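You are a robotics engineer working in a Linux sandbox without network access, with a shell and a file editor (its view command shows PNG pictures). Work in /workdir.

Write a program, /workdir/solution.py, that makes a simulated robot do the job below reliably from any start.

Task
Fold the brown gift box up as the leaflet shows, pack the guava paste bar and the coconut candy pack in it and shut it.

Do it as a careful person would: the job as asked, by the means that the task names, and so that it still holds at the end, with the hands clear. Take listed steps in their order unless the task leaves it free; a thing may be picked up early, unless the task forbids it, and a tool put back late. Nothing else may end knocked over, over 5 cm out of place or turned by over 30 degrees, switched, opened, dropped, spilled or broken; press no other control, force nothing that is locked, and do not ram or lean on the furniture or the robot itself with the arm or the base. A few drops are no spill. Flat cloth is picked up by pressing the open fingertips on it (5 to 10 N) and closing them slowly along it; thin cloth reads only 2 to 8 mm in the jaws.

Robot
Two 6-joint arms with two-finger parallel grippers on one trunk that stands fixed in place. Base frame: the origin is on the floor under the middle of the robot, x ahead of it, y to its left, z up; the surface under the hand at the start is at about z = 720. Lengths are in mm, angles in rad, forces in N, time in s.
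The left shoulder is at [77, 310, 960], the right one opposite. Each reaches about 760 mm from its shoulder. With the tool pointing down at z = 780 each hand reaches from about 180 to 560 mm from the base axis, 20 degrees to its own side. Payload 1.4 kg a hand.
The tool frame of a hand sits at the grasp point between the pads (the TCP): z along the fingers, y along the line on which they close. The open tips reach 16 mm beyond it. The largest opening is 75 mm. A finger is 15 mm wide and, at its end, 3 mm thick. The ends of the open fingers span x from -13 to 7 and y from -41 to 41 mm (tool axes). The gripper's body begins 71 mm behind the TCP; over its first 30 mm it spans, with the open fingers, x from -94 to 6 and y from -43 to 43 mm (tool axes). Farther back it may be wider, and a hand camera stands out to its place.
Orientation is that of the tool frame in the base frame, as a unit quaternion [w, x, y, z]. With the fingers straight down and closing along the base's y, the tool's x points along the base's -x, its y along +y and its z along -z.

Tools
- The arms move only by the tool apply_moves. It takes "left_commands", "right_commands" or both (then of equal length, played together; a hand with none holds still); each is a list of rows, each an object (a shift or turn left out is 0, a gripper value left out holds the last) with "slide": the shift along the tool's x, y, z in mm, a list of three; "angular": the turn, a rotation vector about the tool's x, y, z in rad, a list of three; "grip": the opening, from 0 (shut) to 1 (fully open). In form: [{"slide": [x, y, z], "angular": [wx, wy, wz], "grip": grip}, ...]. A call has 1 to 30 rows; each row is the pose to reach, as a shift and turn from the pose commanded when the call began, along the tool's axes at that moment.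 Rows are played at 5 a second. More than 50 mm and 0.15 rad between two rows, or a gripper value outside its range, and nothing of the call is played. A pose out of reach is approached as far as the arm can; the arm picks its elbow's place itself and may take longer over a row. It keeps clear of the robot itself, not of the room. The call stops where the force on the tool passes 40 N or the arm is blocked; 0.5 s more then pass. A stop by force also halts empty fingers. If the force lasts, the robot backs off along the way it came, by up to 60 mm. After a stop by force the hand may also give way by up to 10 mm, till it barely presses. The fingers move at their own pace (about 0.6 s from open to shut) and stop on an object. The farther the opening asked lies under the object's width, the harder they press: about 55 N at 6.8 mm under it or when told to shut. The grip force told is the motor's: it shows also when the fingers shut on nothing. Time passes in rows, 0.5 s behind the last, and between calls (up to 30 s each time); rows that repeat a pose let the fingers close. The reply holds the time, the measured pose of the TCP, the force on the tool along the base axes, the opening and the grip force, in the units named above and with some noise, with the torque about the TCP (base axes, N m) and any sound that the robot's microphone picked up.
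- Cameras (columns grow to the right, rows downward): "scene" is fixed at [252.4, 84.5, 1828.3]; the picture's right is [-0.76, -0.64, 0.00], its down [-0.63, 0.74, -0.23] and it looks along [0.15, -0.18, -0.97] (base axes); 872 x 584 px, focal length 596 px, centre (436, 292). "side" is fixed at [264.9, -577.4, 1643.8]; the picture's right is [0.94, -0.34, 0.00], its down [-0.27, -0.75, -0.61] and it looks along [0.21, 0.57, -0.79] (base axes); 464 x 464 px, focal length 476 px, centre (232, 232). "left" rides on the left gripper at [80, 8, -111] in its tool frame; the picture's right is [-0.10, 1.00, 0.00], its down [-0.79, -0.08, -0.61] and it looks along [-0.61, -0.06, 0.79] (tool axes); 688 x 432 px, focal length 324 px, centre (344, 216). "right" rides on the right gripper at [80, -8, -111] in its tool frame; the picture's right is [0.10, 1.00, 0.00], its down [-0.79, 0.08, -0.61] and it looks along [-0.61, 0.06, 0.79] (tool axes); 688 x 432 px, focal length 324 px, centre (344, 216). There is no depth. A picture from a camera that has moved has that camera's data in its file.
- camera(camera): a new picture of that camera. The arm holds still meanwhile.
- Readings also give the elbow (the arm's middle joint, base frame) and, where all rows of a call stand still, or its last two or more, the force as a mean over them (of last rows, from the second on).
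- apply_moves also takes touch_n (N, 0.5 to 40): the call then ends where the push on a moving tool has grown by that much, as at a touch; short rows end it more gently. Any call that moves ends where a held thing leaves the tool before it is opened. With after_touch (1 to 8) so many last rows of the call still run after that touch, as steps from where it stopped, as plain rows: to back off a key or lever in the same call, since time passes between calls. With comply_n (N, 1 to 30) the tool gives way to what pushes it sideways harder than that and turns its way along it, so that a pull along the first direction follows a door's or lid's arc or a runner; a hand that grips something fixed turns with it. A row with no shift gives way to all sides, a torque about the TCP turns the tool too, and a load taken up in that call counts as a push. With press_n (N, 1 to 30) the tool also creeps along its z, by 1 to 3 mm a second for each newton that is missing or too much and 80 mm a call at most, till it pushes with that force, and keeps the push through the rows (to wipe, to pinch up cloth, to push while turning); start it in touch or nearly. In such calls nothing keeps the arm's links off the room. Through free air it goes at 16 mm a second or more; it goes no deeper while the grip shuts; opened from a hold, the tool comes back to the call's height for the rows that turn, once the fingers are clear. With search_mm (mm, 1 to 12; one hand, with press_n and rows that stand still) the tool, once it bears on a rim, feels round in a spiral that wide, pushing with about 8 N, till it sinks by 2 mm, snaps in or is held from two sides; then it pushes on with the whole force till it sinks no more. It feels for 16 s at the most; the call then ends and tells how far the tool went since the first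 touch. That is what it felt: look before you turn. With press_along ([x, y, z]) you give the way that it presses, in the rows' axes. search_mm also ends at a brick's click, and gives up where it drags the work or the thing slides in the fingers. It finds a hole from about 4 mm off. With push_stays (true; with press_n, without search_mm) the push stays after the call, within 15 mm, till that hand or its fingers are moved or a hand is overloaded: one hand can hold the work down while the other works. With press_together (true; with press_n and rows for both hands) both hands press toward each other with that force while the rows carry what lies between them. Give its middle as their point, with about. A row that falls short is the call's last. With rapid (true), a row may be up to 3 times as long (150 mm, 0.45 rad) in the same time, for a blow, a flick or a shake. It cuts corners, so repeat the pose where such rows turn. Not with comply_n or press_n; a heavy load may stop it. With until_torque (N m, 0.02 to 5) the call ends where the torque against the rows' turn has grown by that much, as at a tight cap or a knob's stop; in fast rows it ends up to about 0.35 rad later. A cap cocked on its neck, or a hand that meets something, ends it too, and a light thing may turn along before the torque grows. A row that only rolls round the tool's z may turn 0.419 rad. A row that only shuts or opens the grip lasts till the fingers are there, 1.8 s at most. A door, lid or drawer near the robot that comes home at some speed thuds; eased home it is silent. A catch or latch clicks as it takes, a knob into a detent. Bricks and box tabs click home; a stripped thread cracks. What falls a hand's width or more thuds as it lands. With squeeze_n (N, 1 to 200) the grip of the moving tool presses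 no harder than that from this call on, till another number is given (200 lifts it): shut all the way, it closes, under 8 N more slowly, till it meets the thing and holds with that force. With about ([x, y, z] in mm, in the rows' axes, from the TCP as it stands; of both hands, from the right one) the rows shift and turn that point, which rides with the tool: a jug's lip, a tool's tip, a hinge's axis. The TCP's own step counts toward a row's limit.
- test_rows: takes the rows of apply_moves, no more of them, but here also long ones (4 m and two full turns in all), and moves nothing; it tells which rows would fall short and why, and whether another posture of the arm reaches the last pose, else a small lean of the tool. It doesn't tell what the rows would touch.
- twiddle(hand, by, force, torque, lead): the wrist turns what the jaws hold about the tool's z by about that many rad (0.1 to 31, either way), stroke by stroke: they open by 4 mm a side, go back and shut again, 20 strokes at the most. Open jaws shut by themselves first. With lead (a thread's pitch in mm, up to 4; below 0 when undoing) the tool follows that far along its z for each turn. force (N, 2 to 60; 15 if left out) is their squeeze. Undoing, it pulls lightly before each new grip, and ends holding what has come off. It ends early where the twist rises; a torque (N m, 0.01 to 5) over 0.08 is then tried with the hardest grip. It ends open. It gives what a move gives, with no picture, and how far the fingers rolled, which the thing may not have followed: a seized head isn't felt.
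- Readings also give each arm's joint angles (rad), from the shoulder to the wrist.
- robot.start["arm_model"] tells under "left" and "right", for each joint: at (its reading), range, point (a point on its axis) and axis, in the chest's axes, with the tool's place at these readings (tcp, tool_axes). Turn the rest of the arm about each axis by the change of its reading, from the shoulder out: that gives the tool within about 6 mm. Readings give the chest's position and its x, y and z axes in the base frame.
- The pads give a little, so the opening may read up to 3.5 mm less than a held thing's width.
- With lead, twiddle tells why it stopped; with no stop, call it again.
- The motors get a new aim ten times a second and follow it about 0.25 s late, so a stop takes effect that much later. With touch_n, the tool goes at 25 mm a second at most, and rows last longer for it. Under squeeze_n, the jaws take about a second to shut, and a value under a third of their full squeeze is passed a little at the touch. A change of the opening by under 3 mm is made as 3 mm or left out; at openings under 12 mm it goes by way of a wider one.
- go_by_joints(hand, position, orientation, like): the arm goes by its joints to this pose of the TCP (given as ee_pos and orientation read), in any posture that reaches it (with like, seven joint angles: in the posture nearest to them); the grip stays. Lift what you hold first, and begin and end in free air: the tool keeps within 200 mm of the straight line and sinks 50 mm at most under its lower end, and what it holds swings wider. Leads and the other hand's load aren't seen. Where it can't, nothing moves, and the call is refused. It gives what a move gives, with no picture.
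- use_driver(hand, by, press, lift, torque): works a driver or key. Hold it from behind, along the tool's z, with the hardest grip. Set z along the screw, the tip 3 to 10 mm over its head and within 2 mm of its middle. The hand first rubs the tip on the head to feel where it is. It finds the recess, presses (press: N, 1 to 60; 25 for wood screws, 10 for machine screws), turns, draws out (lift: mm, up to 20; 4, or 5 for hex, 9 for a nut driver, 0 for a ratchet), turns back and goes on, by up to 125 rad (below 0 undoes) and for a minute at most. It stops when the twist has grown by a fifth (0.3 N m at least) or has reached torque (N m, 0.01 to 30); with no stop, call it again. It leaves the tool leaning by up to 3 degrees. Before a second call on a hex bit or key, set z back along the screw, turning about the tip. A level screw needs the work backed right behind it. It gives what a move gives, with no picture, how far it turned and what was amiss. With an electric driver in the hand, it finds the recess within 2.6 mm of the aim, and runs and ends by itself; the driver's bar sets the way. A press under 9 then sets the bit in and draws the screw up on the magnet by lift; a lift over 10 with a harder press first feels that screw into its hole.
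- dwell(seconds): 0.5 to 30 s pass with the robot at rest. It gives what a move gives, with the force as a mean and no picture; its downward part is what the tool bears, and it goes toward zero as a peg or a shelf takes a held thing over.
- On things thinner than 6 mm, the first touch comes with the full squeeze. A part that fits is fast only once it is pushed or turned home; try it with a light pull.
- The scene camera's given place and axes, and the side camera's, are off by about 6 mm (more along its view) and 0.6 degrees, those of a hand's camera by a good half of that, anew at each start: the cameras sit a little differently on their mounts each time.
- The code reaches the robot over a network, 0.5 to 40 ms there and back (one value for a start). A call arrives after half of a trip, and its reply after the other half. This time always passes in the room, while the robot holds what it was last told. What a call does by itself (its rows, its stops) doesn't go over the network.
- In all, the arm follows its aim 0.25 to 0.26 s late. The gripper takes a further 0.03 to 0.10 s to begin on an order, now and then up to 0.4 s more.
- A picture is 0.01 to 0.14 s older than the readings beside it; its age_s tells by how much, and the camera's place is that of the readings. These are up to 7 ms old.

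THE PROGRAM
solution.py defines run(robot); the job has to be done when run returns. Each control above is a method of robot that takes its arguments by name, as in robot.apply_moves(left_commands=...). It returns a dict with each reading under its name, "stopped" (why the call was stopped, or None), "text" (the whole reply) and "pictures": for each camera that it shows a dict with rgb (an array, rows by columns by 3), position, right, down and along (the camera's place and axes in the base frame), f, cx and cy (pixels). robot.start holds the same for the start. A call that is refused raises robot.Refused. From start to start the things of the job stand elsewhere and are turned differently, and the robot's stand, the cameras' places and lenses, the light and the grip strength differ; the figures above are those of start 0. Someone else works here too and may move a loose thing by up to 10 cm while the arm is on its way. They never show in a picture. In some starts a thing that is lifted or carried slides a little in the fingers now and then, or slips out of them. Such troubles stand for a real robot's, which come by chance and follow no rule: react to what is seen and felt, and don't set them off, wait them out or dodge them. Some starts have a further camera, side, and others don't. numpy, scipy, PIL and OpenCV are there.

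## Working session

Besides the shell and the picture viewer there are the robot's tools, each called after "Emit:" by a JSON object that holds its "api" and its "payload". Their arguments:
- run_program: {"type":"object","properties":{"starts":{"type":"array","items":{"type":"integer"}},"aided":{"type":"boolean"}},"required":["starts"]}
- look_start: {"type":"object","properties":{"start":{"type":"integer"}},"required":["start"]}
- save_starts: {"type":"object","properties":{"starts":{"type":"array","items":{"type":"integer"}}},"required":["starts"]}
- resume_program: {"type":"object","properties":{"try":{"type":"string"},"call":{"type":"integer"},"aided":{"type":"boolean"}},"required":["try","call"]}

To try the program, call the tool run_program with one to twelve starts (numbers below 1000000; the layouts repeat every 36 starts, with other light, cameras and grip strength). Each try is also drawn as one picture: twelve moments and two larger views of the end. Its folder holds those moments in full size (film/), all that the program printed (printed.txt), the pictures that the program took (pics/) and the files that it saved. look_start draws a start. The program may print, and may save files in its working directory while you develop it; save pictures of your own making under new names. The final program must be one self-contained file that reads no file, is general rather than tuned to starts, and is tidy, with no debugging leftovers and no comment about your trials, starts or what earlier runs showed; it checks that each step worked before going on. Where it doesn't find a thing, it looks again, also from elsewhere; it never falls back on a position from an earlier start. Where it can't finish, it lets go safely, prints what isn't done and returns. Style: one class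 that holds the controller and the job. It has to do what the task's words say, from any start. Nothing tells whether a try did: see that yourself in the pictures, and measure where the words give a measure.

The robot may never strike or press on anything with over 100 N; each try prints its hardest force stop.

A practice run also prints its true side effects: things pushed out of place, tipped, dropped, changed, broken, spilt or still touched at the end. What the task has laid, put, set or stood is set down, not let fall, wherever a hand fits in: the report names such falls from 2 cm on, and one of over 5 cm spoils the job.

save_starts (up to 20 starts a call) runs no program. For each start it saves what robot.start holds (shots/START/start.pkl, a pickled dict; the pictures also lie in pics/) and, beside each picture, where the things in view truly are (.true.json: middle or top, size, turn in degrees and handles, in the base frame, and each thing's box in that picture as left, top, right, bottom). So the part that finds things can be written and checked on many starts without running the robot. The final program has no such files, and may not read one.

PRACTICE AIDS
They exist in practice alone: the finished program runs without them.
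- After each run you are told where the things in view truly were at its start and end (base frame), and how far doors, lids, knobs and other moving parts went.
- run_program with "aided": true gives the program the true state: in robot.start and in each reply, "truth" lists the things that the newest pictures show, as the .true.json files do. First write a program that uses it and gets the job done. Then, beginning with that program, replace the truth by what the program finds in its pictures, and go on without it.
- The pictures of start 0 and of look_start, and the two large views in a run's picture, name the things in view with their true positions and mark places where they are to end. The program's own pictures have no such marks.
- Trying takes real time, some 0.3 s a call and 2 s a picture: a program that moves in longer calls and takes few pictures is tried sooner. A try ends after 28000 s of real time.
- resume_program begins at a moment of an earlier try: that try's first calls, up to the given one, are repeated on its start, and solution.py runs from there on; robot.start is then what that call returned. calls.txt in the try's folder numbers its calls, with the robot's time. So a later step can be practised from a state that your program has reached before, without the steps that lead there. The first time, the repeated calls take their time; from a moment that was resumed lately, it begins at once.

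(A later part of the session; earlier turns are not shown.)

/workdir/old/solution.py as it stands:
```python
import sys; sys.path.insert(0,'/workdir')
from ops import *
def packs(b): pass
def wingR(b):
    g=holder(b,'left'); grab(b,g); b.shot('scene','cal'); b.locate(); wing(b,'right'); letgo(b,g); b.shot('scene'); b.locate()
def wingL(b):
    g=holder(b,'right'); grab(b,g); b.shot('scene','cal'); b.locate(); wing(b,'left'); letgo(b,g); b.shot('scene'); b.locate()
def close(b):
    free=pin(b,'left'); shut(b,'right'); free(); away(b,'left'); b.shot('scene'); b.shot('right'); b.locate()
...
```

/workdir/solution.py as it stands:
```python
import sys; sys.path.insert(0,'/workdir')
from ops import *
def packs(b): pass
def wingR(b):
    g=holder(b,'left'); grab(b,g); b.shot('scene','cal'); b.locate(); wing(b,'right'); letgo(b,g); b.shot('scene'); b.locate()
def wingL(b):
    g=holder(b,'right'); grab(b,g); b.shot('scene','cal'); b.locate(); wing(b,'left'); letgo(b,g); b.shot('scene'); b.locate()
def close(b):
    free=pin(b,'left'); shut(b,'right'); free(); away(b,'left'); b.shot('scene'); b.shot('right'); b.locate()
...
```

```bash
cd /workdir; cat lib.py; cat util.py; cat runs/046_start15/solution.py
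```

```text
import numpy as np, pickle, time
from scipy.spatial.transform import Rotation as Rot
from kin import *
np.set_printoptions(precision=1,suppress=True,linewidth=170)
def unit(v): v=np.asarray(v,float); return v/np.linalg.norm(v)
def T(R,p):
    M=np.eye(4); M[:3,:3]=R; M[:3,3]=p; return M
def rv(R): return Rot.from_matrix(R).as_rotvec()
def ex(w): return Rot.from_rotvec(w).as_matrix()
def ori(z,y):
    z=unit(z); y=np.asarray(y,float); y=unit(y-z*(y@z)); return np.c_[np.cross(y,z),y,z]
def lean(az,tilt,roll=0):
    """fingers lean by tilt (deg) from straight down toward azimuth az; roll 0: closing line level, camera on the low/back side"""
    a,t=np.radians([az,tilt]); z=[np.sin(t)*np.cos(a),np.sin(t)*np.sin(a),-np.cos(t)]
    return ori(z,[-np.sin(a),np.cos(a),0])@rot((0,0,1),np.radians(roll))
def tipT(R,p): return T(R,np.asarray(p,float)-R@[0,0,16])
def tip(M): return M[:3,3]+16*M[:3,2]
def lerp(A,B,t): return T(ex(t*rv(B[:3,:3]@A[:3,:3].T))@A[:3,:3],A[:3,3]+t*(B[:3,3]-A[:3,3]))
LIM=np.array([[-2.5,-1.45,.42,-1.5,.1,-2.0],[2.9,2.0,2.95,1.5,3.04,2.0]])

CAL={15:{'left':[-1.62,0.4,0.64,0.91,-1.72,3.95],'right':[-1.28,-0.1,0.24,2.28,-0.08,1.41]}}
TIPD={'left':(1.94,3.83,2.63),'right':(-2.66,-1.26,4.49)}
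def mount(h):
    s=1 if h=='left' else -1
    z=unit([-.607,-.06*s,.792]); x=unit([-.099*s,.995,0]); x=unit(x-z*(x@z)); return T(np.c_[x,np.cross(z,x),z],np.array((80,8*s,-111))-TIPD[h])
def at(M,p): return np.asarray(p,float)@M[:3,:3].T+M[:3,3]
def ptT(R,p,c=(0,0,15)): return T(R,np.asarray(p,float)-R@np.asarray(c,float))
class Bot:
    def __init__(s,robot,start=15):
        import util
        S=util.start(start)
        s.r=robot; s.kin={h:Kin(S['arm_model'][h]) for h in('left','right')}
        c=pickle.load(open('/workdir/v/cal15.pkl','rb')); s.kin0={h:Kin(S['arm_model'][h]) for h in c}
        s.dq={h:np.radians(c[h][0]) for h in c}
        for h,k in s.kin.items(): W=c[h][1]; k.pt=at(W,k.pt); k.ax=k.ax@W[:3,:3].T; k.tcp=at(W,k.tcp); k.R=W[:3,:3]@k.R
        s.pose={}; s.q={}; s.raw={}; s.log=open('log.txt','w'); s.truth={}; s.data=[]; s.n=0
        s.take(robot.start if 'left_ee_pos' in robot.start else robot.dwell(seconds=.5)); s.cmd={h:s.pose[h].copy() for h in s.pose}; s.rcmd={h:s.raw[h].copy() for h in s.pose}
    def say(s,*a): print(*a,file=s.log,flush=True)
    def fk(s,h,q): return T(*s.kin[h].chain(q)[:2])
    def true(s,h,M):
        q=s.kin0[h].ik(M[:3,:3],M[:3,3],s.q[h]-s.dq[h])[0]; return s.fk(h,q+s.dq[h]+s.sag(h,q))
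    def sag(s,h,q):
        R,p,P,A=s.kin0[h].chain(q); m=np.array([0,1.47,.98,.47,.4,.7])*9.81e-3
        com=np.array([P[0],*((P[1:5]+P[2:6])/2),p-R@[44,0,95]])
        return np.radians([0,.05,.19,.6,.5,0])*[A[i]@np.cross(m[i:]@(com[i:]-P[i]),[0,0,-1]) for i in range(6)]
    def take(s,r):
        if 'left_ee_pos' in r:
            s.last=r
            for h in('left','right'):
                s.raw[h]=T(Rq(r[h+'_orientation']),r[h+'_ee_pos']); s.q[h]=np.array(r[h+'_joint angles'])[J]+s.dq[h]
                s.pose[h]=s.true(h,s.raw[h])
        if r.get('truth'):
            for t in s.truth.values(): t['old']=True
        for t in r.get('truth',[]): s.truth[t['name'].replace('brown gift box','box').replace('box ','')]=dict(t)
        return r
    def ik(s,h,M,q=None):
        q,ok=s.kin[h].ik(M[:3,:3],M[:3,3],s.q[h] if q is None else q)
        return q,ok and (q-s.dq[h]>LIM[0]).all() and (q-s.dq[h]<LIM[1]).all()
    def play(s,paths,grip={},**kw):
        n=max(len(p) for p in paths.values())
        for i in range(0,n,30):
            a={}; raws={}
            for h,p in paths.items():
                p=(list(p)+[p[-1]]*(n-len(p)))[i:i+30]; C=s.rcmd[h]; rows=[]; q=s.q[h]; raws[h]=[C]
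                for k,M in enumerate(p):
                    q=s.ik(h,M,q)[0]; N=T(*s.kin0[h].chain(q-s.dq[h]-s.sag(h,q-s.dq[h]))[:2]); raws[h].append(N)
                    D=np.linalg.inv(C)@N; row={'slide':D[:3,3].tolist(),'angular':rv(D[:3,:3]).tolist()}
                    if h in grip: row['grip']=grip[h] if np.isscalar(grip[h]) else grip[h][min(i+k,len(grip[h])-1)]
                    rows.append(row)
                a[h+'_commands']=rows; s.cmd[h]=p[-1]; s.rcmd[h]=N
            r=s.take(s.r.apply_moves(**a,**kw)); s.n+=1
            extra=[l for l in r['text'].split('\n') if not l.startswith(('left_','right_','time','chest','left joints','right joints','stops so'))]
            extra=[l for l in extra if not l.startswith(('stopped in row',))]
            if extra: s.say('   !!',extra)
            if 'click' in r['text']: s.heard='click'
            if s.verbose: s.angles('   .'+str(r['stopped'])[:30]+' w%.1f'%r[h+'_width'])
            if r['stopped'] or 'out of reach' in r['text']:
                held={h:[s.cmd[h]] for h in s.cmd if h not in paths and np.linalg.norm(s.cmd[h][:3,3]-s.pose[h][:3,3])>8}
                for h in s.cmd: s.cmd[h]=s.pose[h].copy(); s.rcmd[h]=s.raw[h].copy()
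                if 'left the tool' in r['text']:
                    k=i+int(r['text'].split('stopped in row ')[1].split()[0])-1; k=max(k,1) if n>1 else 0; s.say('   (left the tool)')
                    rest={**held,**{h:list(p)[min(k,len(p)-1):] for h,p in paths.items()}}
                    m=max(len(s.line(s.cmd[h],p[0],40,.12)) for h,p in rest.items())
                    rest={h:[lerp(s.cmd[h],p[0],(j+1)/m) for j in range(m-1)]+p for h,p in rest.items()}
                    return s.play(rest,{h:g if np.isscalar(g) else [g[min(k,len(g)-1)]]*(m-1)+list(g[min(k,len(g)-1):]) for h,g in grip.items()},**kw)
                if 'out of reach' in r['text'] and s.strict: s.shot('scene','abort'); s.save(); raise SystemExit
                break
        return r
    strict=True; verbose=False; heard=''
    def line(s,A,B,v=20,w=.1):
        n=int(np.ceil(max(np.linalg.norm(B[:3,3]-A[:3,3])/v,np.linalg.norm(rv(B[:3,:3]@A[:3,:3].T))/w,1e-6)))
        return [lerp(A,B,(i+1)/n) for i in range(n)]
    def via(s,h,Ms,v=20):
        A=s.cmd[h]; out=[]; q=s.q[h]
        for B in Ms:
            out+=s.line(A,B,v); A=B
        for M in out:
            q,ok=s.ik(h,M,q)
            if not ok: s.say('   IK?',h,M[:3,3],q.round(2).tolist()); break
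        return out
    def move(s,h,*Ms,v=20,grip=None,hold=0,**kw):
        p=s.via(h,Ms,v); p+=[p[-1]]*hold
        return s.play({h:p},{} if grip is None else {h:grip},**kw)
    def shift(s,h,d,**kw):
        M=s.cmd[h].copy(); M[:3,3]+=d; return s.move(h,M,**kw)
    def setbox(s,x,y,yaw): s.yaw=yaw; s.B=T(rot((0,0,1),np.radians(yaw)),(x,y,720))
    def P(s,p,az,tilt,roll=0,c=(0,0,15)): return s.B@ptT(lean(az,tilt,roll),p,c)
    def state(s,h,tag='',c=(0,0,15)):
        Bi=np.linalg.inv(s.B); C,M=Bi@s.cmd[h],Bi@s.pose[h]
        s.say(f'{tag} #{s.n} {h} pt',at(M,c),'err',at(M,c)-at(C,c),'rot',np.degrees(rv(M[:3,:3]@C[:3,:3].T)),'F',Bi[:3,:3]@s.last[h+'_ft_force'],'w',s.last[h+'_width'])
    def shot(s,c,tag=''):
        r=s.take(s.r.camera(camera=c)); s.n+=1
        s.data.append(dict(n=s.n,tag=tag,cam=c,pic=r['pictures'][c],pose=dict(s.pose),raw=dict(s.raw),q=dict(s.q),cmd=dict(s.cmd),last={k:v for k,v in s.last.items() if k not in('pictures','truth')},truth=dict(s.truth)))
        return r
    def angles(s,tag=''):
        from box import TR
        b=s.truth['box']
        s.say(f'{tag} #{s.n} box',b['centre'],b['yaw'],b['tilt'],{TR[n]:t['now'] for n,t in s.truth.items() if abs(t.get('now',0))>2 and not t.get('old')})
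    def save(s): pickle.dump(s.data,open('data.pkl','wb'))
    def keys(s,h,ks,v=20,**kw):
        A=s.cmd[h]; w0=s.w.get(h,75); p=[]; g=[]
        for B,w,*n in ks:
            L=s.line(A,B,v); L=[lerp(A,B,(i+1)/n[0]) for i in range(n[0])] if n and n[0]>len(L) else L
            p+=L; g+=[w/75]*len(L); A=B; w0=w
        s.w[h]=w0; q=s.q[h]
        for M in p:
            q,ok=s.ik(h,M,q)
            if not ok: s.say('   IK?',h,M[:3,3],q.round(2).tolist()); break
        return s.play({h:p},{h:g},**kw)
    w={}
    KP=np.array([80,80,80,10,10,10.])*1000
    def load(s,h,M,F,c=(0,0,15)):
        q=s.ik(h,M)[0]; R,p,P,A=s.kin[h].chain(q)
        return s.fk(h,q+np.cross(A,at(M,c)-P)@np.asarray(F,float)/s.KP)
    def locate(s):
        from box import TR,PAN
        b=s.truth['box']; a=[(0,0)]; w=[b['centre'][:2]]
        for n,t in s.truth.items():
            if n in TR and PAN[TR[n]][0]=='floor': a.append(PAN[TR[n]][1]); w.append(t['pivot'][:2])
        a=np.array(a,float); w=np.array(w,float); yaw=b['yaw']
        if len(a)>2:
            za=(a-a.mean(0))@[1,1j]; zw=(w-w.mean(0))@[1,1j]; yaw=np.degrees(np.angle((zw*za.conj()).sum()))
        c=w.mean(0)-rot((0,0,1),np.radians(yaw))[:2,:2]@a.mean(0); s.setbox(*c,yaw)
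        s.ang={TR[n]:t['now'] for n,t in s.truth.items() if n in TR}
    def look(s,h):
        from box import fitflat
        p=s.shot(h)['pictures'][h]; Cm=s.pose[h]@mount(h); B=s.B@T(np.eye(3),(0,0,1.5)); C,n,r,_=fitflat(p,Cm,B,(20,12,8,5,3,3))
        Bn=Cm@np.linalg.inv(C)@s.B; t=at(s.pose[h],(0,0,15)); s.say('look',h,n,'%.2f'%r,'true-model tip',at(np.linalg.inv(Bn),t)-at(np.linalg.inv(s.B),t),np.degrees(rv(Bn[:3,:3].T@s.B[:3,:3]))); s.B=Bn
    def travel(s,h,q1,grip=None):
        q0=s.ik(h,s.cmd[h])[0]; n=1
        while True:
            p=[s.fk(h,q0+(q1-q0)*i/n) for i in range(n+1)]
            if all(np.linalg.norm(a[:3,3]-b[:3,3])<42 and np.linalg.norm(rv(a[:3,:3].T@b[:3,:3]))<.135 for a,b in zip(p,p[1:])): break
            n+=1
        return s.play({h:p[1:]+p[-1:]*2},{} if grip is None else {h:grip})
    def H(s,n,th=0,ang=None):
        """frame on the hinge of n: x along hinge, y outward along panel, z = inner face normal"""
        from box import frames,PAN
        a={k:v or 0 for k,v in (s.ang if ang is None else ang).items()}; a[n]=th; _,piv,out,_=PAN[n]
        return frames(s.B@T(np.eye(3),(0,0,1.5)),a)[n]@T(np.c_[[out[1],-out[0],0],[out[0],out[1],0],[0,0,1]],(*piv,0))
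def Rx(d): return rot((1,0,0),np.radians(d))
def Ry(d): return rot((0,1,0),np.radians(d))
def Rz(d): return rot((0,0,1),np.radians(d))
def face(Hn,u,r,beta=0,flip=1,n=0,c=(0,0,15)):
    """jaws across the faces of the panel, fingers toward the hinge, leaning by beta toward +x of the hinge frame"""
    return Hn@ptT(Rz(beta)@ori((0,-1,0),(0,0,flip)),(u,r,n),c)
def pinch(H0,u,d,z,phi,w,beta=0,flip=1):
    """inner fingertip d inside the hinge and z over the mid-plane, jaws line turned up by phi"""
    return H0@ptT(Rx(phi)@Ry(-beta)@ori((0,0,-1),(0,flip,0)),(u,-d,z),(0,-flip*w/2,15))
def _mark(s,name):
    import os
    s.say(f'== mark {name} call {s.n}'); pickle.dump({k:getattr(s,k) for k in('cmd','rcmd','B','ang','w','n','truth','q')},open(f'{name}.pkl','wb'))
def _restore(s,name):
    import glob
    f=f'/workdir/ck/{name}.pkl' if '/' not in name else glob.glob('/workdir/runs/%s_*/%s.pkl'%tuple(name.split('/')))[0]
    for k,v in pickle.load(open(f,'rb')).items(): setattr(s,k,v)
    s.yaw=np.degrees(np.arctan2(s.B[1,0],s.B[0,0]))
def _dwell(s,t): s.take(s.r.dwell(seconds=t)); s.n+=1
def _st(s,h,t=''): s.state(h,t); s.angles('     ')
Bot.mark,Bot.restore,Bot.dwell,Bot.st=_mark,_restore,_dwell,_st
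def stages(robot,fns,first=None,last=None):
    b=Bot(robot); names=[f.__name__ for f in fns]; i=names.index(first.split('/')[-1])+1 if first else 0
    if first: b.restore(first)
    try:
        for f in fns[i:names.index(last)+1 if last else None]: f(b); b.mark(f.__name__)
    except SystemExit: pass
    finally: b.save()
def _sprung(s,h):
    return s.ik(h,s.cmd[h])[0]-s.ik(h,s.pose[h])[0]
def _force(s,h,c=(0,0,15)):
    q=s.ik(h,s.pose[h])[0]; R,p,P,A=s.kin[h].chain(q); Jm=np.cross(A,at(s.pose[h],c)-P); W=1/np.array([1,1,1,.15,.15,.15])
    return np.linalg.lstsq(Jm*W[:,None],s.sprung(h)*s.KP*W,rcond=None)[0]
def _track(s,h,ks,gain=1,fmax=25,v=12,**kw):
    """each key is played in its own call, shifted by the give of the joints seen so far"""
    for M,w,*n in ks:
        dq=s.sprung(h)*gain; dq*=min(1,fmax/(np.linalg.norm(s.force(h))+1e-6))
        r=s.keys(h,[(s.fk(h,s.ik(h,M)[0]+dq),w,*n)],v=v,**kw); s.aim[h]=M
    return r
def _ts(s,h,t='',c=(0,0,15)):
    Bi=np.linalg.inv(s.B); M=Bi@s.pose[h]; A=Bi@s.aim.get(h,s.cmd[h])
    s.say(f'{t} #{s.n} {h} pt',at(M,c),'off aim',at(M,c)-at(A,c),'push',Bi[:3,:3]@s.force(h,c),'w',s.last[h+'_width']); s.angles('     ')
Bot.sprung,Bot.force,Bot.track,Bot.ts,Bot.aim=_sprung,_force,_track,_ts,{}
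import json,glob,pickle,numpy as np,cv2
from PIL import Image
def start(s): return pickle.load(open(f'/workdir/shots/{s}/start.pkl','rb'))
def truth(s):
    things={}
    for f in glob.glob(f'/workdir/shots/{s}/pics/*.true.json'):
        for t in json.load(open(f))['things']: things.setdefault(t['name'],t)
    return things
def proj(p,P):
    d=np.asarray(P,float)-p['position']
    z=d@p['along']
    return np.stack([p['cx']+p['f']*(d@p['right'])/z,p['cy']+p['f']*(d@p['down'])/z],-1)
def rect(p,c,yaw,z,xr,yr,k):
    xs=np.arange(xr[0],xr[1],1/k); ys=np.arange(yr[1],yr[0],-1/k)
    X,Y=np.meshgrid(xs,ys); a=np.radians(yaw)
    P=np.stack([c[0]+X*np.cos(a)-Y*np.sin(a),c[1]+X*np.sin(a)+Y*np.cos(a),0*X+z],-1)
    uv=proj(p,P).astype(np.float32)
    return cv2.remap(p['rgb'],uv[...,0]-.5,uv[...,1]-.5,cv2.INTER_CUBIC)
def sheet(ims,cols,name,w=None):
    ims=[Image.fromarray(np.ascontiguousarray(i)) for i in ims]
    if w: ims=[i.resize((w,int(i.height*w/i.width)),Image.LANCZOS) for i in ims]
    W=max(i.width for i in ims);H=max(i.height for i in ims)
    S=Image.new('RGB',(cols*W,-(-len(ims)//cols)*H))
    for k,i in enumerate(ims): S.paste(i,(k%cols*W,k//cols*H))
    S.save('/workdir/v/'+name+'.png')
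def data(n): return pickle.load(open(glob.glob(f'/workdir/runs/{n:03d}_*/data.pkl')[0],'rb'))
import sys; sys.path.insert(0,'/workdir')
from ops import *
def lifts(b): pass
def back2(b):
    P=b.P; h='right'
    free=hold(b,'left',(0,-10,3),90,48,-90,F=26)
    E=Edge(b,h,'back',0)
    goto(b,h,E(260,80,55,0)[0],0)
    b.keys(h,[E(250,20,63,0),E(235,5,63,0),E(195,5,63,0)]); b.ts(h,'under')
    b.keys(h,[E(*p,63,0) for p in((150,30),(120,80),(92,112),(54,78),(30,46))],v=12); b.ts(h,'plough')
    W=lambda t:E.pol(54,t,63-max(t-70,0)*.3,0,n=3)
    b.keys(h,[W(t) for t in range(70,140,10)]+[W(138)],v=8); b.ts(h,'arc')
    for t,F in((135,5),(137,8),(139,11),(141,14),(143,16),(146,18),(148,20)):
        M=W(t)[0]; b.keys(h,[(b.load(h,M,b.B[:3,:3]@[0,-F*np.sin(np.radians(168-t)),-F*np.cos(np.radians(168-t))]),0,4)]); b.aim[h]=M; b.ts(h,'top%d'%F)
    b.dwell(4); b.ts(h,'held'); b.shot(h)
    b.keys(h,[(*W(145),5)]+[W(t) for t in(135,125,110,95,80,70)]+[E(80,45,63,0),E(150,60,55,0)],v=12); b.angles('rel')
    free(); b.ang['back']=80; b.shot('scene'); b.locate(); b.angles('free')
def run(robot): stages(robot,[lifts,back2],'lifts')
```

```bash
cd /workdir; cat tips.py; cat cal4.py; cat box.py; cat dry.py fake.py; cat solution.py; ls runs | tail -70 | tr '\n' ' '
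```

```text
from util import *; from lib import *; from box import *
from scipy.optimize import minimize
def nominal(h):
    s=1 if h=='left' else -1
    z=unit([-.607,-.06*s,.792]); x=unit([-.099*s,.995,0]); x=unit(x-z*(x@z)); return T(np.c_[x,np.cross(z,x),z],(80,8*s,-111))
def sil(sh,w=75):
    xf,zt,t0,b,xb,sl=sh; L=22; segs=[]
    for s in(1,-1):
        V=np.array([[xf,t0+b*L,zt-L],[xf,t0,zt],[xf,0,zt],[xb,0,zt],[xb-sl*12,0,zt-12]])*[1,s,1]+[0,s*w/2,0]
        for a,c,n in zip(V,V[1:],(14,3,8,8)):
            t=np.linspace(.12,.88,n)[:,None] if n>3 else np.array([[.3],[.5],[.7]]*2); segs.append(np.c_[a+t*(c-a),np.tile(unit(c-a)*s,(len(t),1))])
    S=np.vstack(segs); return S[:,:3],S[:,3:]
def score(p,G,C,sh,d):
    P,Tn=sil(sh); P=P[None]+np.atleast_2d(d)[:,None]
    uv=project(p,C,P); t=project(p,C,P+Tn)-uv; t/=np.linalg.norm(t,axis=-1,keepdims=True)
    g=sample(G[0],uv)*t[...,1,None]-sample(G[1],uv)*t[...,0,None]
    return np.sqrt(np.linalg.norm(g,axis=-1)+1e-3).mean(-1)
def grads(p,sg=1.):
    im=cv2.GaussianBlur(np.log(p['rgb'].astype(np.float32)+20),(0,0),sg); return np.gradient(im,axis=1),np.gradient(im,axis=0)
def fit(p,C,sh):
    r=np.arange(-9,9.1,.75); D=np.stack(np.meshgrid(r,r,np.arange(-9,9.1,1.5)),-1).reshape(-1,3)@C[:3,:3].T
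    d=D[score(p,grads(p,1.3),C,sh,D).argmax()]; G=grads(p,.8)
    o=minimize(lambda d:-score(p,G,C,sh,d)[0],d,method='Nelder-Mead',options=dict(initial_simplex=d+np.r_[[[0,0,0]],np.eye(3)*.6],xatol=.02)); return o.x,-o.fun,G
if __name__=='__main__':
    np.set_printoptions(precision=2)
    pics=[]
    for s in range(36):
        S=start(s)
        for h in('left','right'): pics.append((S['pictures'][h],nominal(h),np.linalg.inv(T(Rq(S[h+'_orientation']),S[h+'_ee_pos']))@camT(S['pictures'][h])))
    for k in(0,1):
        M=np.array([x[2] for x in pics[k::2]]); print(M.mean(0).round(4).tolist(),M[:,:3,3].std(0))
    sh=np.array([5,16,2.,.14,-8,.9])
    for it in range(3):
        F=[fit(p,C,sh) for p,C,_ in pics]; d=np.array([f[0] for f in F]); q=np.array([f[1] for f in F])
        print(sh,'mean',d.mean(0),np.median(d,0),'sd',d.std(0),q.mean(),q.min())
        m=d.mean(0); sh[[0,4]]+=m[0]; sh[1]+=m[2]; d[:,[0,2]]-=m[[0,2]]
        o=minimize(lambda x:-sum(score(p,f[2],C,x,dd)[0] for (p,C,_),f,dd in zip(pics,F,d)),sh,method='Powell',options=dict(xtol=.01,ftol=1e-4)); sh=o.x
    ims=[]
    for (p,C,_),dd in list(zip(pics,d))[:12]:
        k=3; im=cv2.resize(p['rgb'],None,fx=k,fy=k,interpolation=cv2.INTER_CUBIC); uv=project(p,C,sil(sh)[0]+dd)
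        for u in uv: cv2.circle(im,tuple(np.round((u+.5)*k-.5).astype(int)),0,(0,255,0),-1)
        for i in(16,52):
            u=((uv[i]+.5)*k).astype(int); ims.append(im[u[1]-30:u[1]+130,u[0]-95:u[0]+95][::-1,::-1])
    sheet(ims,8,'b'); print(sh, d[30:32])
from util import *; from box import *; from lib import *
from scipy.optimize import least_squares
np.set_printoptions(precision=2)
out=pickle.load(open('v/cal16.pkl','rb')); S=start(15)
MASS=[0,1.47,.98,.47,.4,.7]
def grav(k,q):
    R,p,P,A=k.chain(q)
    com=[P[0],(P[1]+P[2])/2,(P[2]+P[3])/2,(P[3]+P[4])/2,(P[4]+P[5])/2,p-R@[44,0,95]]
    return np.array([sum(MASS[j]*9.81e-3*A[i]@np.cross(com[j]-P[i],[0,0,-1]) for j in range(i,6)) for i in range(6)])
def build(h):
    k=Kin(S['arm_model'][h]); rows=[]; prev=None
    for d,C,n,res,sd in out:
        if d['cam']!=h: continue
        M=d['raw'][h]; q=k.ik(M[:3,:3],M[:3,3],d['q'][h])[0]; dirn=np.sign(q-prev) if prev is not None else 0*q; prev=q
        if res>.4 or n<70: continue
        Tt=C@np.linalg.inv(mount(h)); q2=q+np.radians(CAL[15][h]); R,p,P,A=k.chain(q2); M=T(R,p); t=at(M,(0,0,15))
        e=np.r_[at(Tt,(0,0,15))-t,rv(Tt[:3,:3]@R.T)*170]
        Jq=np.vstack([np.cross(A,t-P).T,170*A.T])*np.pi/180
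        def six(o,Rr=np.eye(3)): return np.block([[Rr,np.cross(Rr.T,t-o).T*np.pi/180],[np.zeros((3,3)),Rr*170*np.pi/180]])
        g=grav(k,q)
        F=dict(o=(Jq,3),m=(six(t,R),[.3]*3+[.4]*3),g=(Jq*g,1),b=(Jq*np.tanh(g/.05),1),d=(Jq*dirn,1),s=(Jq*(q-[.5,.5,1.6,.3,1.4,-.4]),2),h=(np.c_[Jq*np.sin(q),Jq*np.cos(q)],2),H=(np.c_[Jq*np.sin(2*q),Jq*np.cos(2*q)],1),
               w=(six(P[0]),[5]*3+[1]*3),x=(six(np.array([361,-76,720.])),[.5,.5,.3,.03,.03,.3]))
        v=C[:3,3]-[361,-76,721]; dist=(C[2,3]-721)/-C[2,2]
        F['k']=(np.r_[v/100,0,0,0][:,None],3); F['f']=(np.r_[C[:3,2]*dist/100,0,0,0][:,None],3); F['t']=(six(t)[:,:3],10); F['M']=(six(t,R),[5]*3+[.4]*3)
        for j in range(1,6): F[str(j)]=(six(P[j],k.chain(np.r_[q2[:j],k.at[j:]])[0]),[3]*3+[1]*3)
        rows.append((e,F,q))
    return rows
def solve(rows,mode):
    A=np.array([np.hstack([F[c][0]*F[c][1] for c in mode]) for e,F,q in rows]); E=np.array([r[0] for r in rows]); sc=np.concatenate([np.ones(rows[0][1][c][0].shape[1])*rows[0][1][c][1] for c in mode])
    def f(i): a=A[i].reshape(-1,A.shape[2]); return np.linalg.solve(a.T@a+.5*np.eye(a.shape[1]),a.T@E[i].ravel())
    n=len(rows); r=np.array([E[i]-A[i]@f(np.arange(n)!=i) for i in range(n)]); return r,f(np.arange(n))*sc
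if __name__=='__main__':
  for h in('left','right'):
    rows=build(h); print(h,len(rows),np.sqrt((np.array([r[0] for r in rows])**2).mean(0)))
    for mode in('omx','omxg','omxb','omxd','omxs','omxh','omxH','omxw','omxw12345','omxgdh','omxgdhHw12345'):
        r,x=solve(rows,mode); print('%14s'%mode,np.sqrt((r**2).mean(0)),x[18:] if len(x)<31 and len(x)>18 else '')
import numpy as np, cv2
from lib import T, rot, ex, rv
def _panels():
    P={'floor':(None,None,None,[(-88,-51.5),(88,-51.5),(88,51.5),(-88,51.5)]),
       'front':('floor',(0,-51.5),(0,-1),[(-85,-51.5),(-85,-114),(85,-114),(85,-51.5)]),
       'back':('floor',(0,51.5),(0,1),[(85,51.5),(85,114.5),(-85,114.5),(-85,51.5)]),
       'lid':('back',(0,114.5),(0,1),[(76.5,114.5),(76.5,213.5),(-76.5,213.5),(-76.5,114.5)]),
       'tuck':('lid',(0,213.5),(0,1),[(72.5,213.5),(72.5,252),(69,263),(62,269.5),(54,271.5),(-54,271.5),(-62,269.5),(-69,263),(-72.5,252),(-72.5,213.5)])}
    side={'outer':('floor',88,[(88,-52.7),(151,-52.7),(151,52.7),(88,52.7)]),
          'top':('outer',151,[(151,-48.5),(158,-48.5),(158,48.5),(151,48.5)]),
          'inner':('top',158,[(158,-48.3),(217.5,-45.3),(217.5,45.3),(158,48.3)]),
          'fear':('front',85,[(85,-111.7),(106,-110.7),(131.5,-96),(131.5,-58),(128,-54.5),(85,-54.5)]),
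          'bear':('back',85,[(85,54.5),(128,54.5),(131.5,58),(131.5,96),(106,110.7),(85,111.7)]),
          'wing':('lid',76.5,[(76.5,116.7),(90,120.5),(104,129.7),(117.7,143.3),(130,159.5),(130,188),(76.5,206.7)])}
    for n,(par,x,poly) in side.items():
        for s,t in((1,'R'),(-1,'L')):
            P[n+t]=(par+t if par in side else par,(s*x,0),(s,0),[(s*a,b) for a,b in poly][::s])
    return {n:(a,b,c,np.array(d,float)) for n,(a,b,c,d) in P.items()}
PAN=_panels(); NAMES=list(PAN)
TR={'front wall':'front','back wall':'back','lid':'lid','tuck flap':'tuck'}
for w,t in(('left','L'),('right','R')):
    TR.update({w+' outer wall':'outer'+t,w+' wall top':'top'+t,w+' inner wall':'inner'+t,w+' front ear':'fear'+t,w+' back ear':'bear'+t,w+' lid wing':'wing'+t})
def boxT(x,y,yaw,z=721.5): return T(rot((0,0,1),np.radians(yaw)),(x,y,z))
def frames(B,ang):
    F={}
    for n,(par,piv,out,_) in PAN.items():
        if par is None: F[n]=B; continue
        R=rot((out[1],-out[0],0),np.radians(ang.get(n,0))); p=np.r_[piv,0.]
        F[n]=F[par]@T(R,p-R@p)
    return F
def at(M,p): return np.asarray(p,float)@M[:3,:3].T+M[:3,3]
def camT(p): return T(np.c_[p['right'],p['down'],p['along']],p['position'])
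def project(p,C,P):
    d=(P-C[:3,3])@C[:3,:3]; z=np.maximum(d[...,2],5)
    return np.stack([p['cx']-.5+p['f']*d[...,0]/z,p['cy']-.5+p['f']*d[...,1]/z],-1)
def draw(p,C,B,ang,col=(0,255,0),im=None):
    im=p['rgb'].copy() if im is None else im
    for n,M in frames(B,ang).items():
        poly=PAN[n][3]; P=at(M,np.c_[poly,np.full(len(poly),1.5)])
        if ((P-C[:3,3])@C[:3,2]).min()>15: cv2.polylines(im,[np.round(project(p,C,P)*8).astype(np.int32)],True,col,1,cv2.LINE_AA,3)
    return im
def outline(step=4):
    P=[];N=[]
    for n,(_,_,_,poly) in PAN.items():
        for a,b in zip(poly,np.roll(poly,-1,0)):
            L=np.linalg.norm(b-a); t=(b-a)/L; nr=np.array([t[1],-t[0]]); k=max(1,int(L/step))
            for i in range(k):
                p=a+(i+.5)/k*(b-a); o=p+5*nr
                if any(cv2.pointPolygonTest(q[3].astype(np.float32),tuple(o),True)>-1 for q in PAN.values()): continue
                if abs(p[0])<12 and p[1]<-100 or abs(p[1])<11 and abs(p[0])>200: continue
                P.append(np.r_[p,1.5]);N.append(np.r_[nr,0])
    return np.array(P),np.array(N)
OP,ON=outline()
def sample(im,uv): return cv2.remap(im,uv[...,0].astype(np.float32),uv[...,1].astype(np.float32),cv2.INTER_LINEAR,borderValue=np.nan)
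def fitflat(p,C,B,ranges=(40,30,20,12,8,5,3,3)):
    rgb=cv2.GaussianBlur(p['rgb'].astype(np.float32),(0,0),.8)
    g=(rgb[...,0]-rgb[...,2])/(rgb.sum(-1)+30)*3
    P=at(B,OP); N=ON@B[:3,:3].T; C=C.copy()
    for r in ranges:
        uv=project(p,C,P); tn=project(p,C,P+np.cross([0,0,1],N))-uv; tn/=np.linalg.norm(tn,axis=1)[:,None]+1e-9
        nr=np.c_[tn[:,1],-tn[:,0]]; nr*=np.sign(((project(p,C,P+N)-uv)*nr).sum(1))[:,None]
        s=np.arange(-r-3,r+3.1,.5); prof=sample(g,uv[:,None]+s[:,None]*nr[:,None])
        ins=prof[:,:-8]; out=prof[:,8:]; resp=np.nan_to_num(np.where((ins>.25)&(out<-.12),prof[:,2:-6]-prof[:,6:-2],0))
        k=resp.argmax(1); i=np.arange(len(k)); ok=(resp[i,k]>.2)&((P-C[:3,3])@C[:3,2]>30)
        w=np.maximum(resp-.6*resp[i,k][:,None],0)*(np.abs(np.arange(resp.shape[1])-k[:,None])<5)
        e=(w*s[4:-4]).sum(1)/(w.sum(1)+1e-9)
        Jm=[]
        for j in range(6):
            d=np.zeros(6); d[j]=1; Jm.append(((project(p,C@T(ex(d[3:]/200),d[:3]),P)-uv)*nr).sum(1))
        Jm=np.array(Jm).T[ok]; e=e[ok]; d=np.zeros(6)
        for it in range(8):
            w=1/(1+((e-Jm@d)/(r/6+.2))**2)
            d=np.linalg.solve(Jm.T@(w[:,None]*Jm)+np.eye(6)*(r/10)**2,Jm.T@(w*e))
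        C=C@T(ex(d[3:]/200),d[:3])
    res=e-Jm@d
    return C,ok.sum(),np.median(np.abs(res)),np.sqrt(np.diag(np.linalg.inv(Jm.T@Jm+1e-3*np.eye(6))))
"""kinematic dry run of solution.py from its checkpoint: catches crashes, joint limits, the body limit and hand-hand gaps"""
import sys,os,re; sys.path.insert(0,'/workdir')
import ops,lib,util,geo
from ops import *
KEEP={'back':70}
def play(s,paths,grip={},**kw):
    n=max(len(p) for p in paths.values()); s.n+=1; bad=[]
    for h,p in paths.items():
        A=s.cmd[h]; worst=(999,)
        for k,M in enumerate(p):
            q,ok=s.ik(h,M,s.q[h]); s.q[h]=q; r=q-s.dq[h]; m=np.minimum(r-LIM[0],LIM[1]-r); P=at(M,BULK[:,:3])
            if not ok or m.min()<.04: bad.append(f'{h} joint {m.argmin()+1} {m.min():.2f}')
            if (P[:,0]-BULK[:,3]).min()<175: bad.append(f'{h} body {(P[:,0]-BULK[:,3]).min():.0f}')
            if np.linalg.norm(M[:3,3]-A[:3,3])>49 or np.linalg.norm(rv(A[:3,:3].T@M[:3,:3]))>.148: bad.append('step')
            A=M
            if k%2==0:
                a=geo.arm_pts(h,q,min(s.w.get(h,75),75)); a=a[np.linalg.norm(a[:,:3]-at(M,(0,0,15)),axis=1)>62][::2]
                G=geo.panel_gap(a,s.B@T(np.eye(3),(0,0,1.5)),{n:v if v is not None else KEEP.get(n,0) for n,v in s.ang.items()})
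                G={n:v for n,v in G.items() if s.ang.get(n,0) is not None and not(n[:3] in('top','inn') and s.ang.get('outer'+n[-1],0) is None)}; G['table']=(a[:,2]-a[:,3]).min()-720; n=min(G,key=G.get)
                if G[n]<5: bad.append(f'{h} near {n} {G[n]:.0f}')
        s.cmd[h]=s.pose[h]=p[-1]
    g=geo.gap(*[geo.arm_pts(h,s.q[h],min(s.w.get(h,75),75))[::3] for h in('left','right')])
    if g<12: bad.append(f'gap {g:.0f}')
    if bad: print('call',s.n,[f.name+':'+str(f.lineno) for f in __import__('traceback').extract_stack()[3:-1]][-4:],bad[0],'..',bad[-1],len(bad))
    return s.last
Bot.play=play; Bot.look=lambda s,h:0; Bot.shot=lambda s,*a:0; Bot.dwell=lambda s,t:0; Bot.mark=lambda s,n:print('mark',n); Bot.save=lambda s:0
Bot.locate=lambda s:s.ang.update({k:DRY.get(k,0) for k,v in s.ang.items() if v is None})
DRY={"tuck":67,"lid":0,"back":85,"wingL":92,"wingR":92}
_r=Bot.restore
def restore(s,n): _r(s,n); s.pose=dict(s.cmd)
Bot.restore=restore
class R: start=util.start(15)
os.chdir('/workdir/v'); import runpy; runpy.run_path('/workdir/solution.py')['run'](R)
from ops import *
import util
class R:
    start=util.start(15)
def bot():
    import os; os.chdir('/workdir/v'); b=Bot(R); b.ang={}; return b
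class Dry:
    """stands in for the robot: poses follow the commands, truth stays"""
    def __init__(s,ck):
        s.c=pickle.load(open(f'/workdir/ck/{ck}.pkl','rb')); s.start=util.start(15)
import sys; sys.path.insert(0,'/workdir')
from ops import *
def packs(b): pass
def wingR(b):
    g=holder(b,'left'); grab(b,g); b.shot('scene','cal'); b.locate(); wing(b,'right'); letgo(b,g); b.shot('scene'); b.locate()
def wingL(b):
    g=holder(b,'right'); grab(b,g); b.shot('scene','cal'); b.locate(); wing(b,'left'); letgo(b,g); b.shot('scene'); b.locate()
def close(b):
    free=pin(b,'left'); shut(b,'right'); free(); away(b,'left'); b.shot('scene'); b.shot('right'); b.locate()
def run(robot): stages(robot,[packs,wingR,wingL,close],'058/wingL')
003_start9 004_start15 005_start15 006_start15 007_start15 008_start15 009_start15 010_start15 011_start15 012_start15 013_start15 014_start15 015_start15 016_start15 017_start15 018_start15 019_start15 020_start15 021_start15 022_start15 023_start15 024_start15 025_start15 026_start15 027_start15 028_start15 029_start15 030_start15 031_start15 032_start15 033_start15 034_start15 035_start15 036_start15 037_start15 038_start15 039_start15 040_start15 041_start15 042_start15 043_start15 044_start15 045_start15 046_start15 047_start15 048_start15 049_start15 050_start15 051_start15 052_start15 053_start15 054_start15 055_start15 056_start15 057_start15 058_start15 059_start15 
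```

```bash
cd /workdir; ls start0/pics shots/0 shots/0/pics runs/059_start15 runs/046_start15 v | head -120; cat runs/059_start15/log.txt | tail -30 | cut -c1-220
```

```text
runs/046_start15:
calls.txt
data.pkl
film.png
log.txt
printed.txt
solution.py

runs/059_start15:
calls.txt
close.pkl
data.pkl
film
film.png
log.txt
pics
printed.txt
solution.py

shots/0:
pics
start.pkl

shots/0/pics:
000_left.json
000_left.png
000_left.true.json
000_right.json
000_right.png
000_right.true.json
000_scene.json
000_scene.png
000_scene.true.json
000_side.json
000_side.png
000_side.true.json

start0/pics:
000_left.json
000_left.png
000_right.json
000_right.png
000_scene.json
000_scene.png
000_side.json
000_side.png

v:
a.png
b.png
blank.npy
blank.png
cal.pkl
cal15.pkl
cal16.pkl
calq.pkl
leaf.png
log.txt
ov0.png
ov1.png
ov2.png
pin #336 left pt [-82.2 -23.3  67.8] off aim [-0.  -5.4 -1.4] push [  1.2   0.8 -14.8] w 29.5
      #336 box [419.0, -2.0, 721.0] -90.0 0 {'topL': 88.8, 'innerL': 90.5, 'outerL': 90.0, 'topR': 91.1, 'innerR': 88.3, 'bearL': 89.5, 'front': 89.3, 'back': 90.5, 'wingR': 93.9, 'lid': -23.1, 'tuck': 59.8, 'wingL': 92.
on #338 right pt [ 10.4 102.6 200. ] off aim [ 0.4 -0.1 -4.6] push [ 0.5 -0.7  1.7] w 72.5
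      #338 box [419.0, -2.0, 721.0] -90.0 0 {'topL': 88.8, 'innerL': 90.5, 'outerL': 90.1, 'topR': 91.1, 'innerR': 88.3, 'bearL': 89.6, 'front': 89.4, 'back': 90.5, 'wingR': 93.9, 'lid': -23.1, 'tuck': 60.5, 'wingL': 92.
0 #341 right pt [ 10.3  31.5 167.1] off aim [ 0.3 -1.1 -0.9] push [ 0.3 -0.4  0.6] w 72.5
      #341 box [419.0, -2.0, 721.0] -90.0 0 {'topL': 88.8, 'innerL': 90.5, 'outerL': 90.2, 'topR': 91.1, 'innerR': 88.3, 'bearL': 89.7, 'front': 89.4, 'back': 90.9, 'wingR': 93.9, 'lid': 10.1, 'tuck': 84.5, 'wingL': 92.6
a #342 right pt [ 10.2  13.2 153.5] off aim [ 0.2 -1.6 -0.7] push [-0.1  0.5  0.1] w 72.5
      #342 box [419.0, -2.0, 721.0] -90.0 0 {'topL': 88.8, 'innerL': 90.5, 'outerL': 90.2, 'topR': 91.1, 'innerR': 88.3, 'bearL': 89.7, 'front': 89.4, 'back': 90.9, 'wingR': 93.9, 'lid': 22.0, 'tuck': 84.9, 'wingL': 92.6
b #344 right pt [ 12.9 -21.5 114.1] off aim [-3.6 -2.3  0.1] push [0.8 0.8 0. ] w 48.5
      #344 box [419.0, -2.0, 721.0] -90.0 0 {'topL': 88.8, 'innerL': 90.5, 'outerL': 90.2, 'outerR': 89.6, 'topR': 91.1, 'innerR': 88.3, 'bearL': 89.7, 'front': 89.4, 'wingR': 93.9, 'lid': 45.1, 'tuck': 98.1, 'wingL': 92
c #345 right pt [ 13.2 -25.3 101.8] off aim [-3.1 -5.5  0.9] push [ 0.1  2.4 -1.8] w 40.8
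      #345 box [419.0, -2.0, 721.0] -89.0 0 {'topL': 88.8, 'innerL': 90.5, 'outerL': 90.2, 'outerR': 89.6, 'topR': 91.1, 'innerR': 88.3, 'bearL': 89.7, 'front': 89.4, 'wingR': 93.9, 'lid': 51.8, 'tuck': 104.1, 'wingL': 9
d #347 right pt [ 12.4 -30.8  84.7] off aim [-2.6 -5.1 -2.1] push [ 0.2  3.4 -1.7] w 37.8
      #347 box [419.0, -2.0, 721.0] -89.0 0 {'topL': 88.8, 'innerL': 90.5, 'outerL': 90.3, 'outerR': 89.6, 'topR': 91.1, 'innerR': 88.3, 'bearL': 89.8, 'front': 89.4, 'wingR': 93.9, 'lid': 64.4, 'tuck': 107.4, 'wingL': 9
e #348 right pt [ 12.4 -31.3  79.4] off aim [-2.4 -3.2 -1.5] push [ 0.3  3.5 -1.1] w 35.0
      #348 box [419.0, -2.0, 721.0] -89.0 0 {'topL': 88.8, 'innerL': 90.5, 'outerL': 90.3, 'outerR': 89.6, 'topR': 91.1, 'innerR': 88.3, 'bearL': 89.8, 'front': 89.4, 'wingR': 93.9, 'lid': 68.7, 'tuck': 110.9, 'wingL': 9
in #353 right pt [ 10.8 -44.4  86.3] off aim [-4.8 13.5  8.9] push [-0.  -2.  -1.4] w 70.5
      #353 box [419.0, -2.0, 721.0] -90.0 0 {'topL': 88.8, 'innerL': 90.5, 'outerL': 90.3, 'outerR': 89.6, 'topR': 91.1, 'innerR': 88.3, 'fearR': 89.4, 'front': 88.5, 'wingR': 93.8, 'lid': 64.2, 'tuck': 104.7, 'wingL': 9
80 #354 right pt [ 10.7 -49.3  73.7] off aim [-4.9 10.7  7.4] push [-0.  -1.6 -1.6] w 70.2
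      #354 box [419.0, -2.0, 721.0] -90.0 0 {'topL': 88.8, 'innerL': 90.5, 'outerL': 90.3, 'outerR': 89.6, 'topR': 91.1, 'innerR': 88.3, 'fearR': 89.4, 'front': 88.8, 'wingR': 93.8, 'lid': 76.5, 'tuck': 100.3, 'wingL': 9
down #355 right pt [ 12.2 -53.5  57.1] off aim [-3.4  6.5 -9.2] push [ 1.  -2.2 -3.1] w 70.5
      #355 box [419.0, -2.0, 721.0] -90.0 0 {'topL': 88.8, 'innerL': 90.5, 'outerL': 90.3, 'outerR': 89.6, 'topR': 91.1, 'innerR': 88.3, 'fearR': 89.4, 'front': 89.2, 'wingR': 93.8, 'lid': 91.4, 'tuck': 88.1, 'wingL': 92
down #356 box [419.0, -2.0, 721.0] -90.0 0 {'topL': 88.8, 'innerL': 90.5, 'outerL': 90.3, 'outerR': 89.6, 'topR': 91.1, 'innerR': 88.3, 'fearR': 89.4, 'front': 89.2, 'wingR': 93.8, 'lid': 91.4, 'tuck': 88.1, 'wingL': 92.
free #357 box [419.0, -2.0, 721.0] -90.0 0 {'topL': 88.8, 'innerL': 90.5, 'outerL': 90.3, 'topR': 91.1, 'innerR': 88.3, 'fearR': 89.4, 'front': 89.2, 'back': 91.2, 'wingR': 93.8, 'lid': 91.4, 'tuck': 88.1, 'wingL': 92.6}
end #359 box [419.0, -2.0, 721.0] -90.0 0 {'topL': 88.8, 'innerL': 90.5, 'outerL': 90.2, 'topR': 91.1, 'innerR': 88.3, 'fearR': 89.4, 'front': 89.3, 'back': 91.0, 'wingR': 93.8, 'lid': 91.4, 'tuck': 88.2, 'wingL': 92.6}
== mark close call 363
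```

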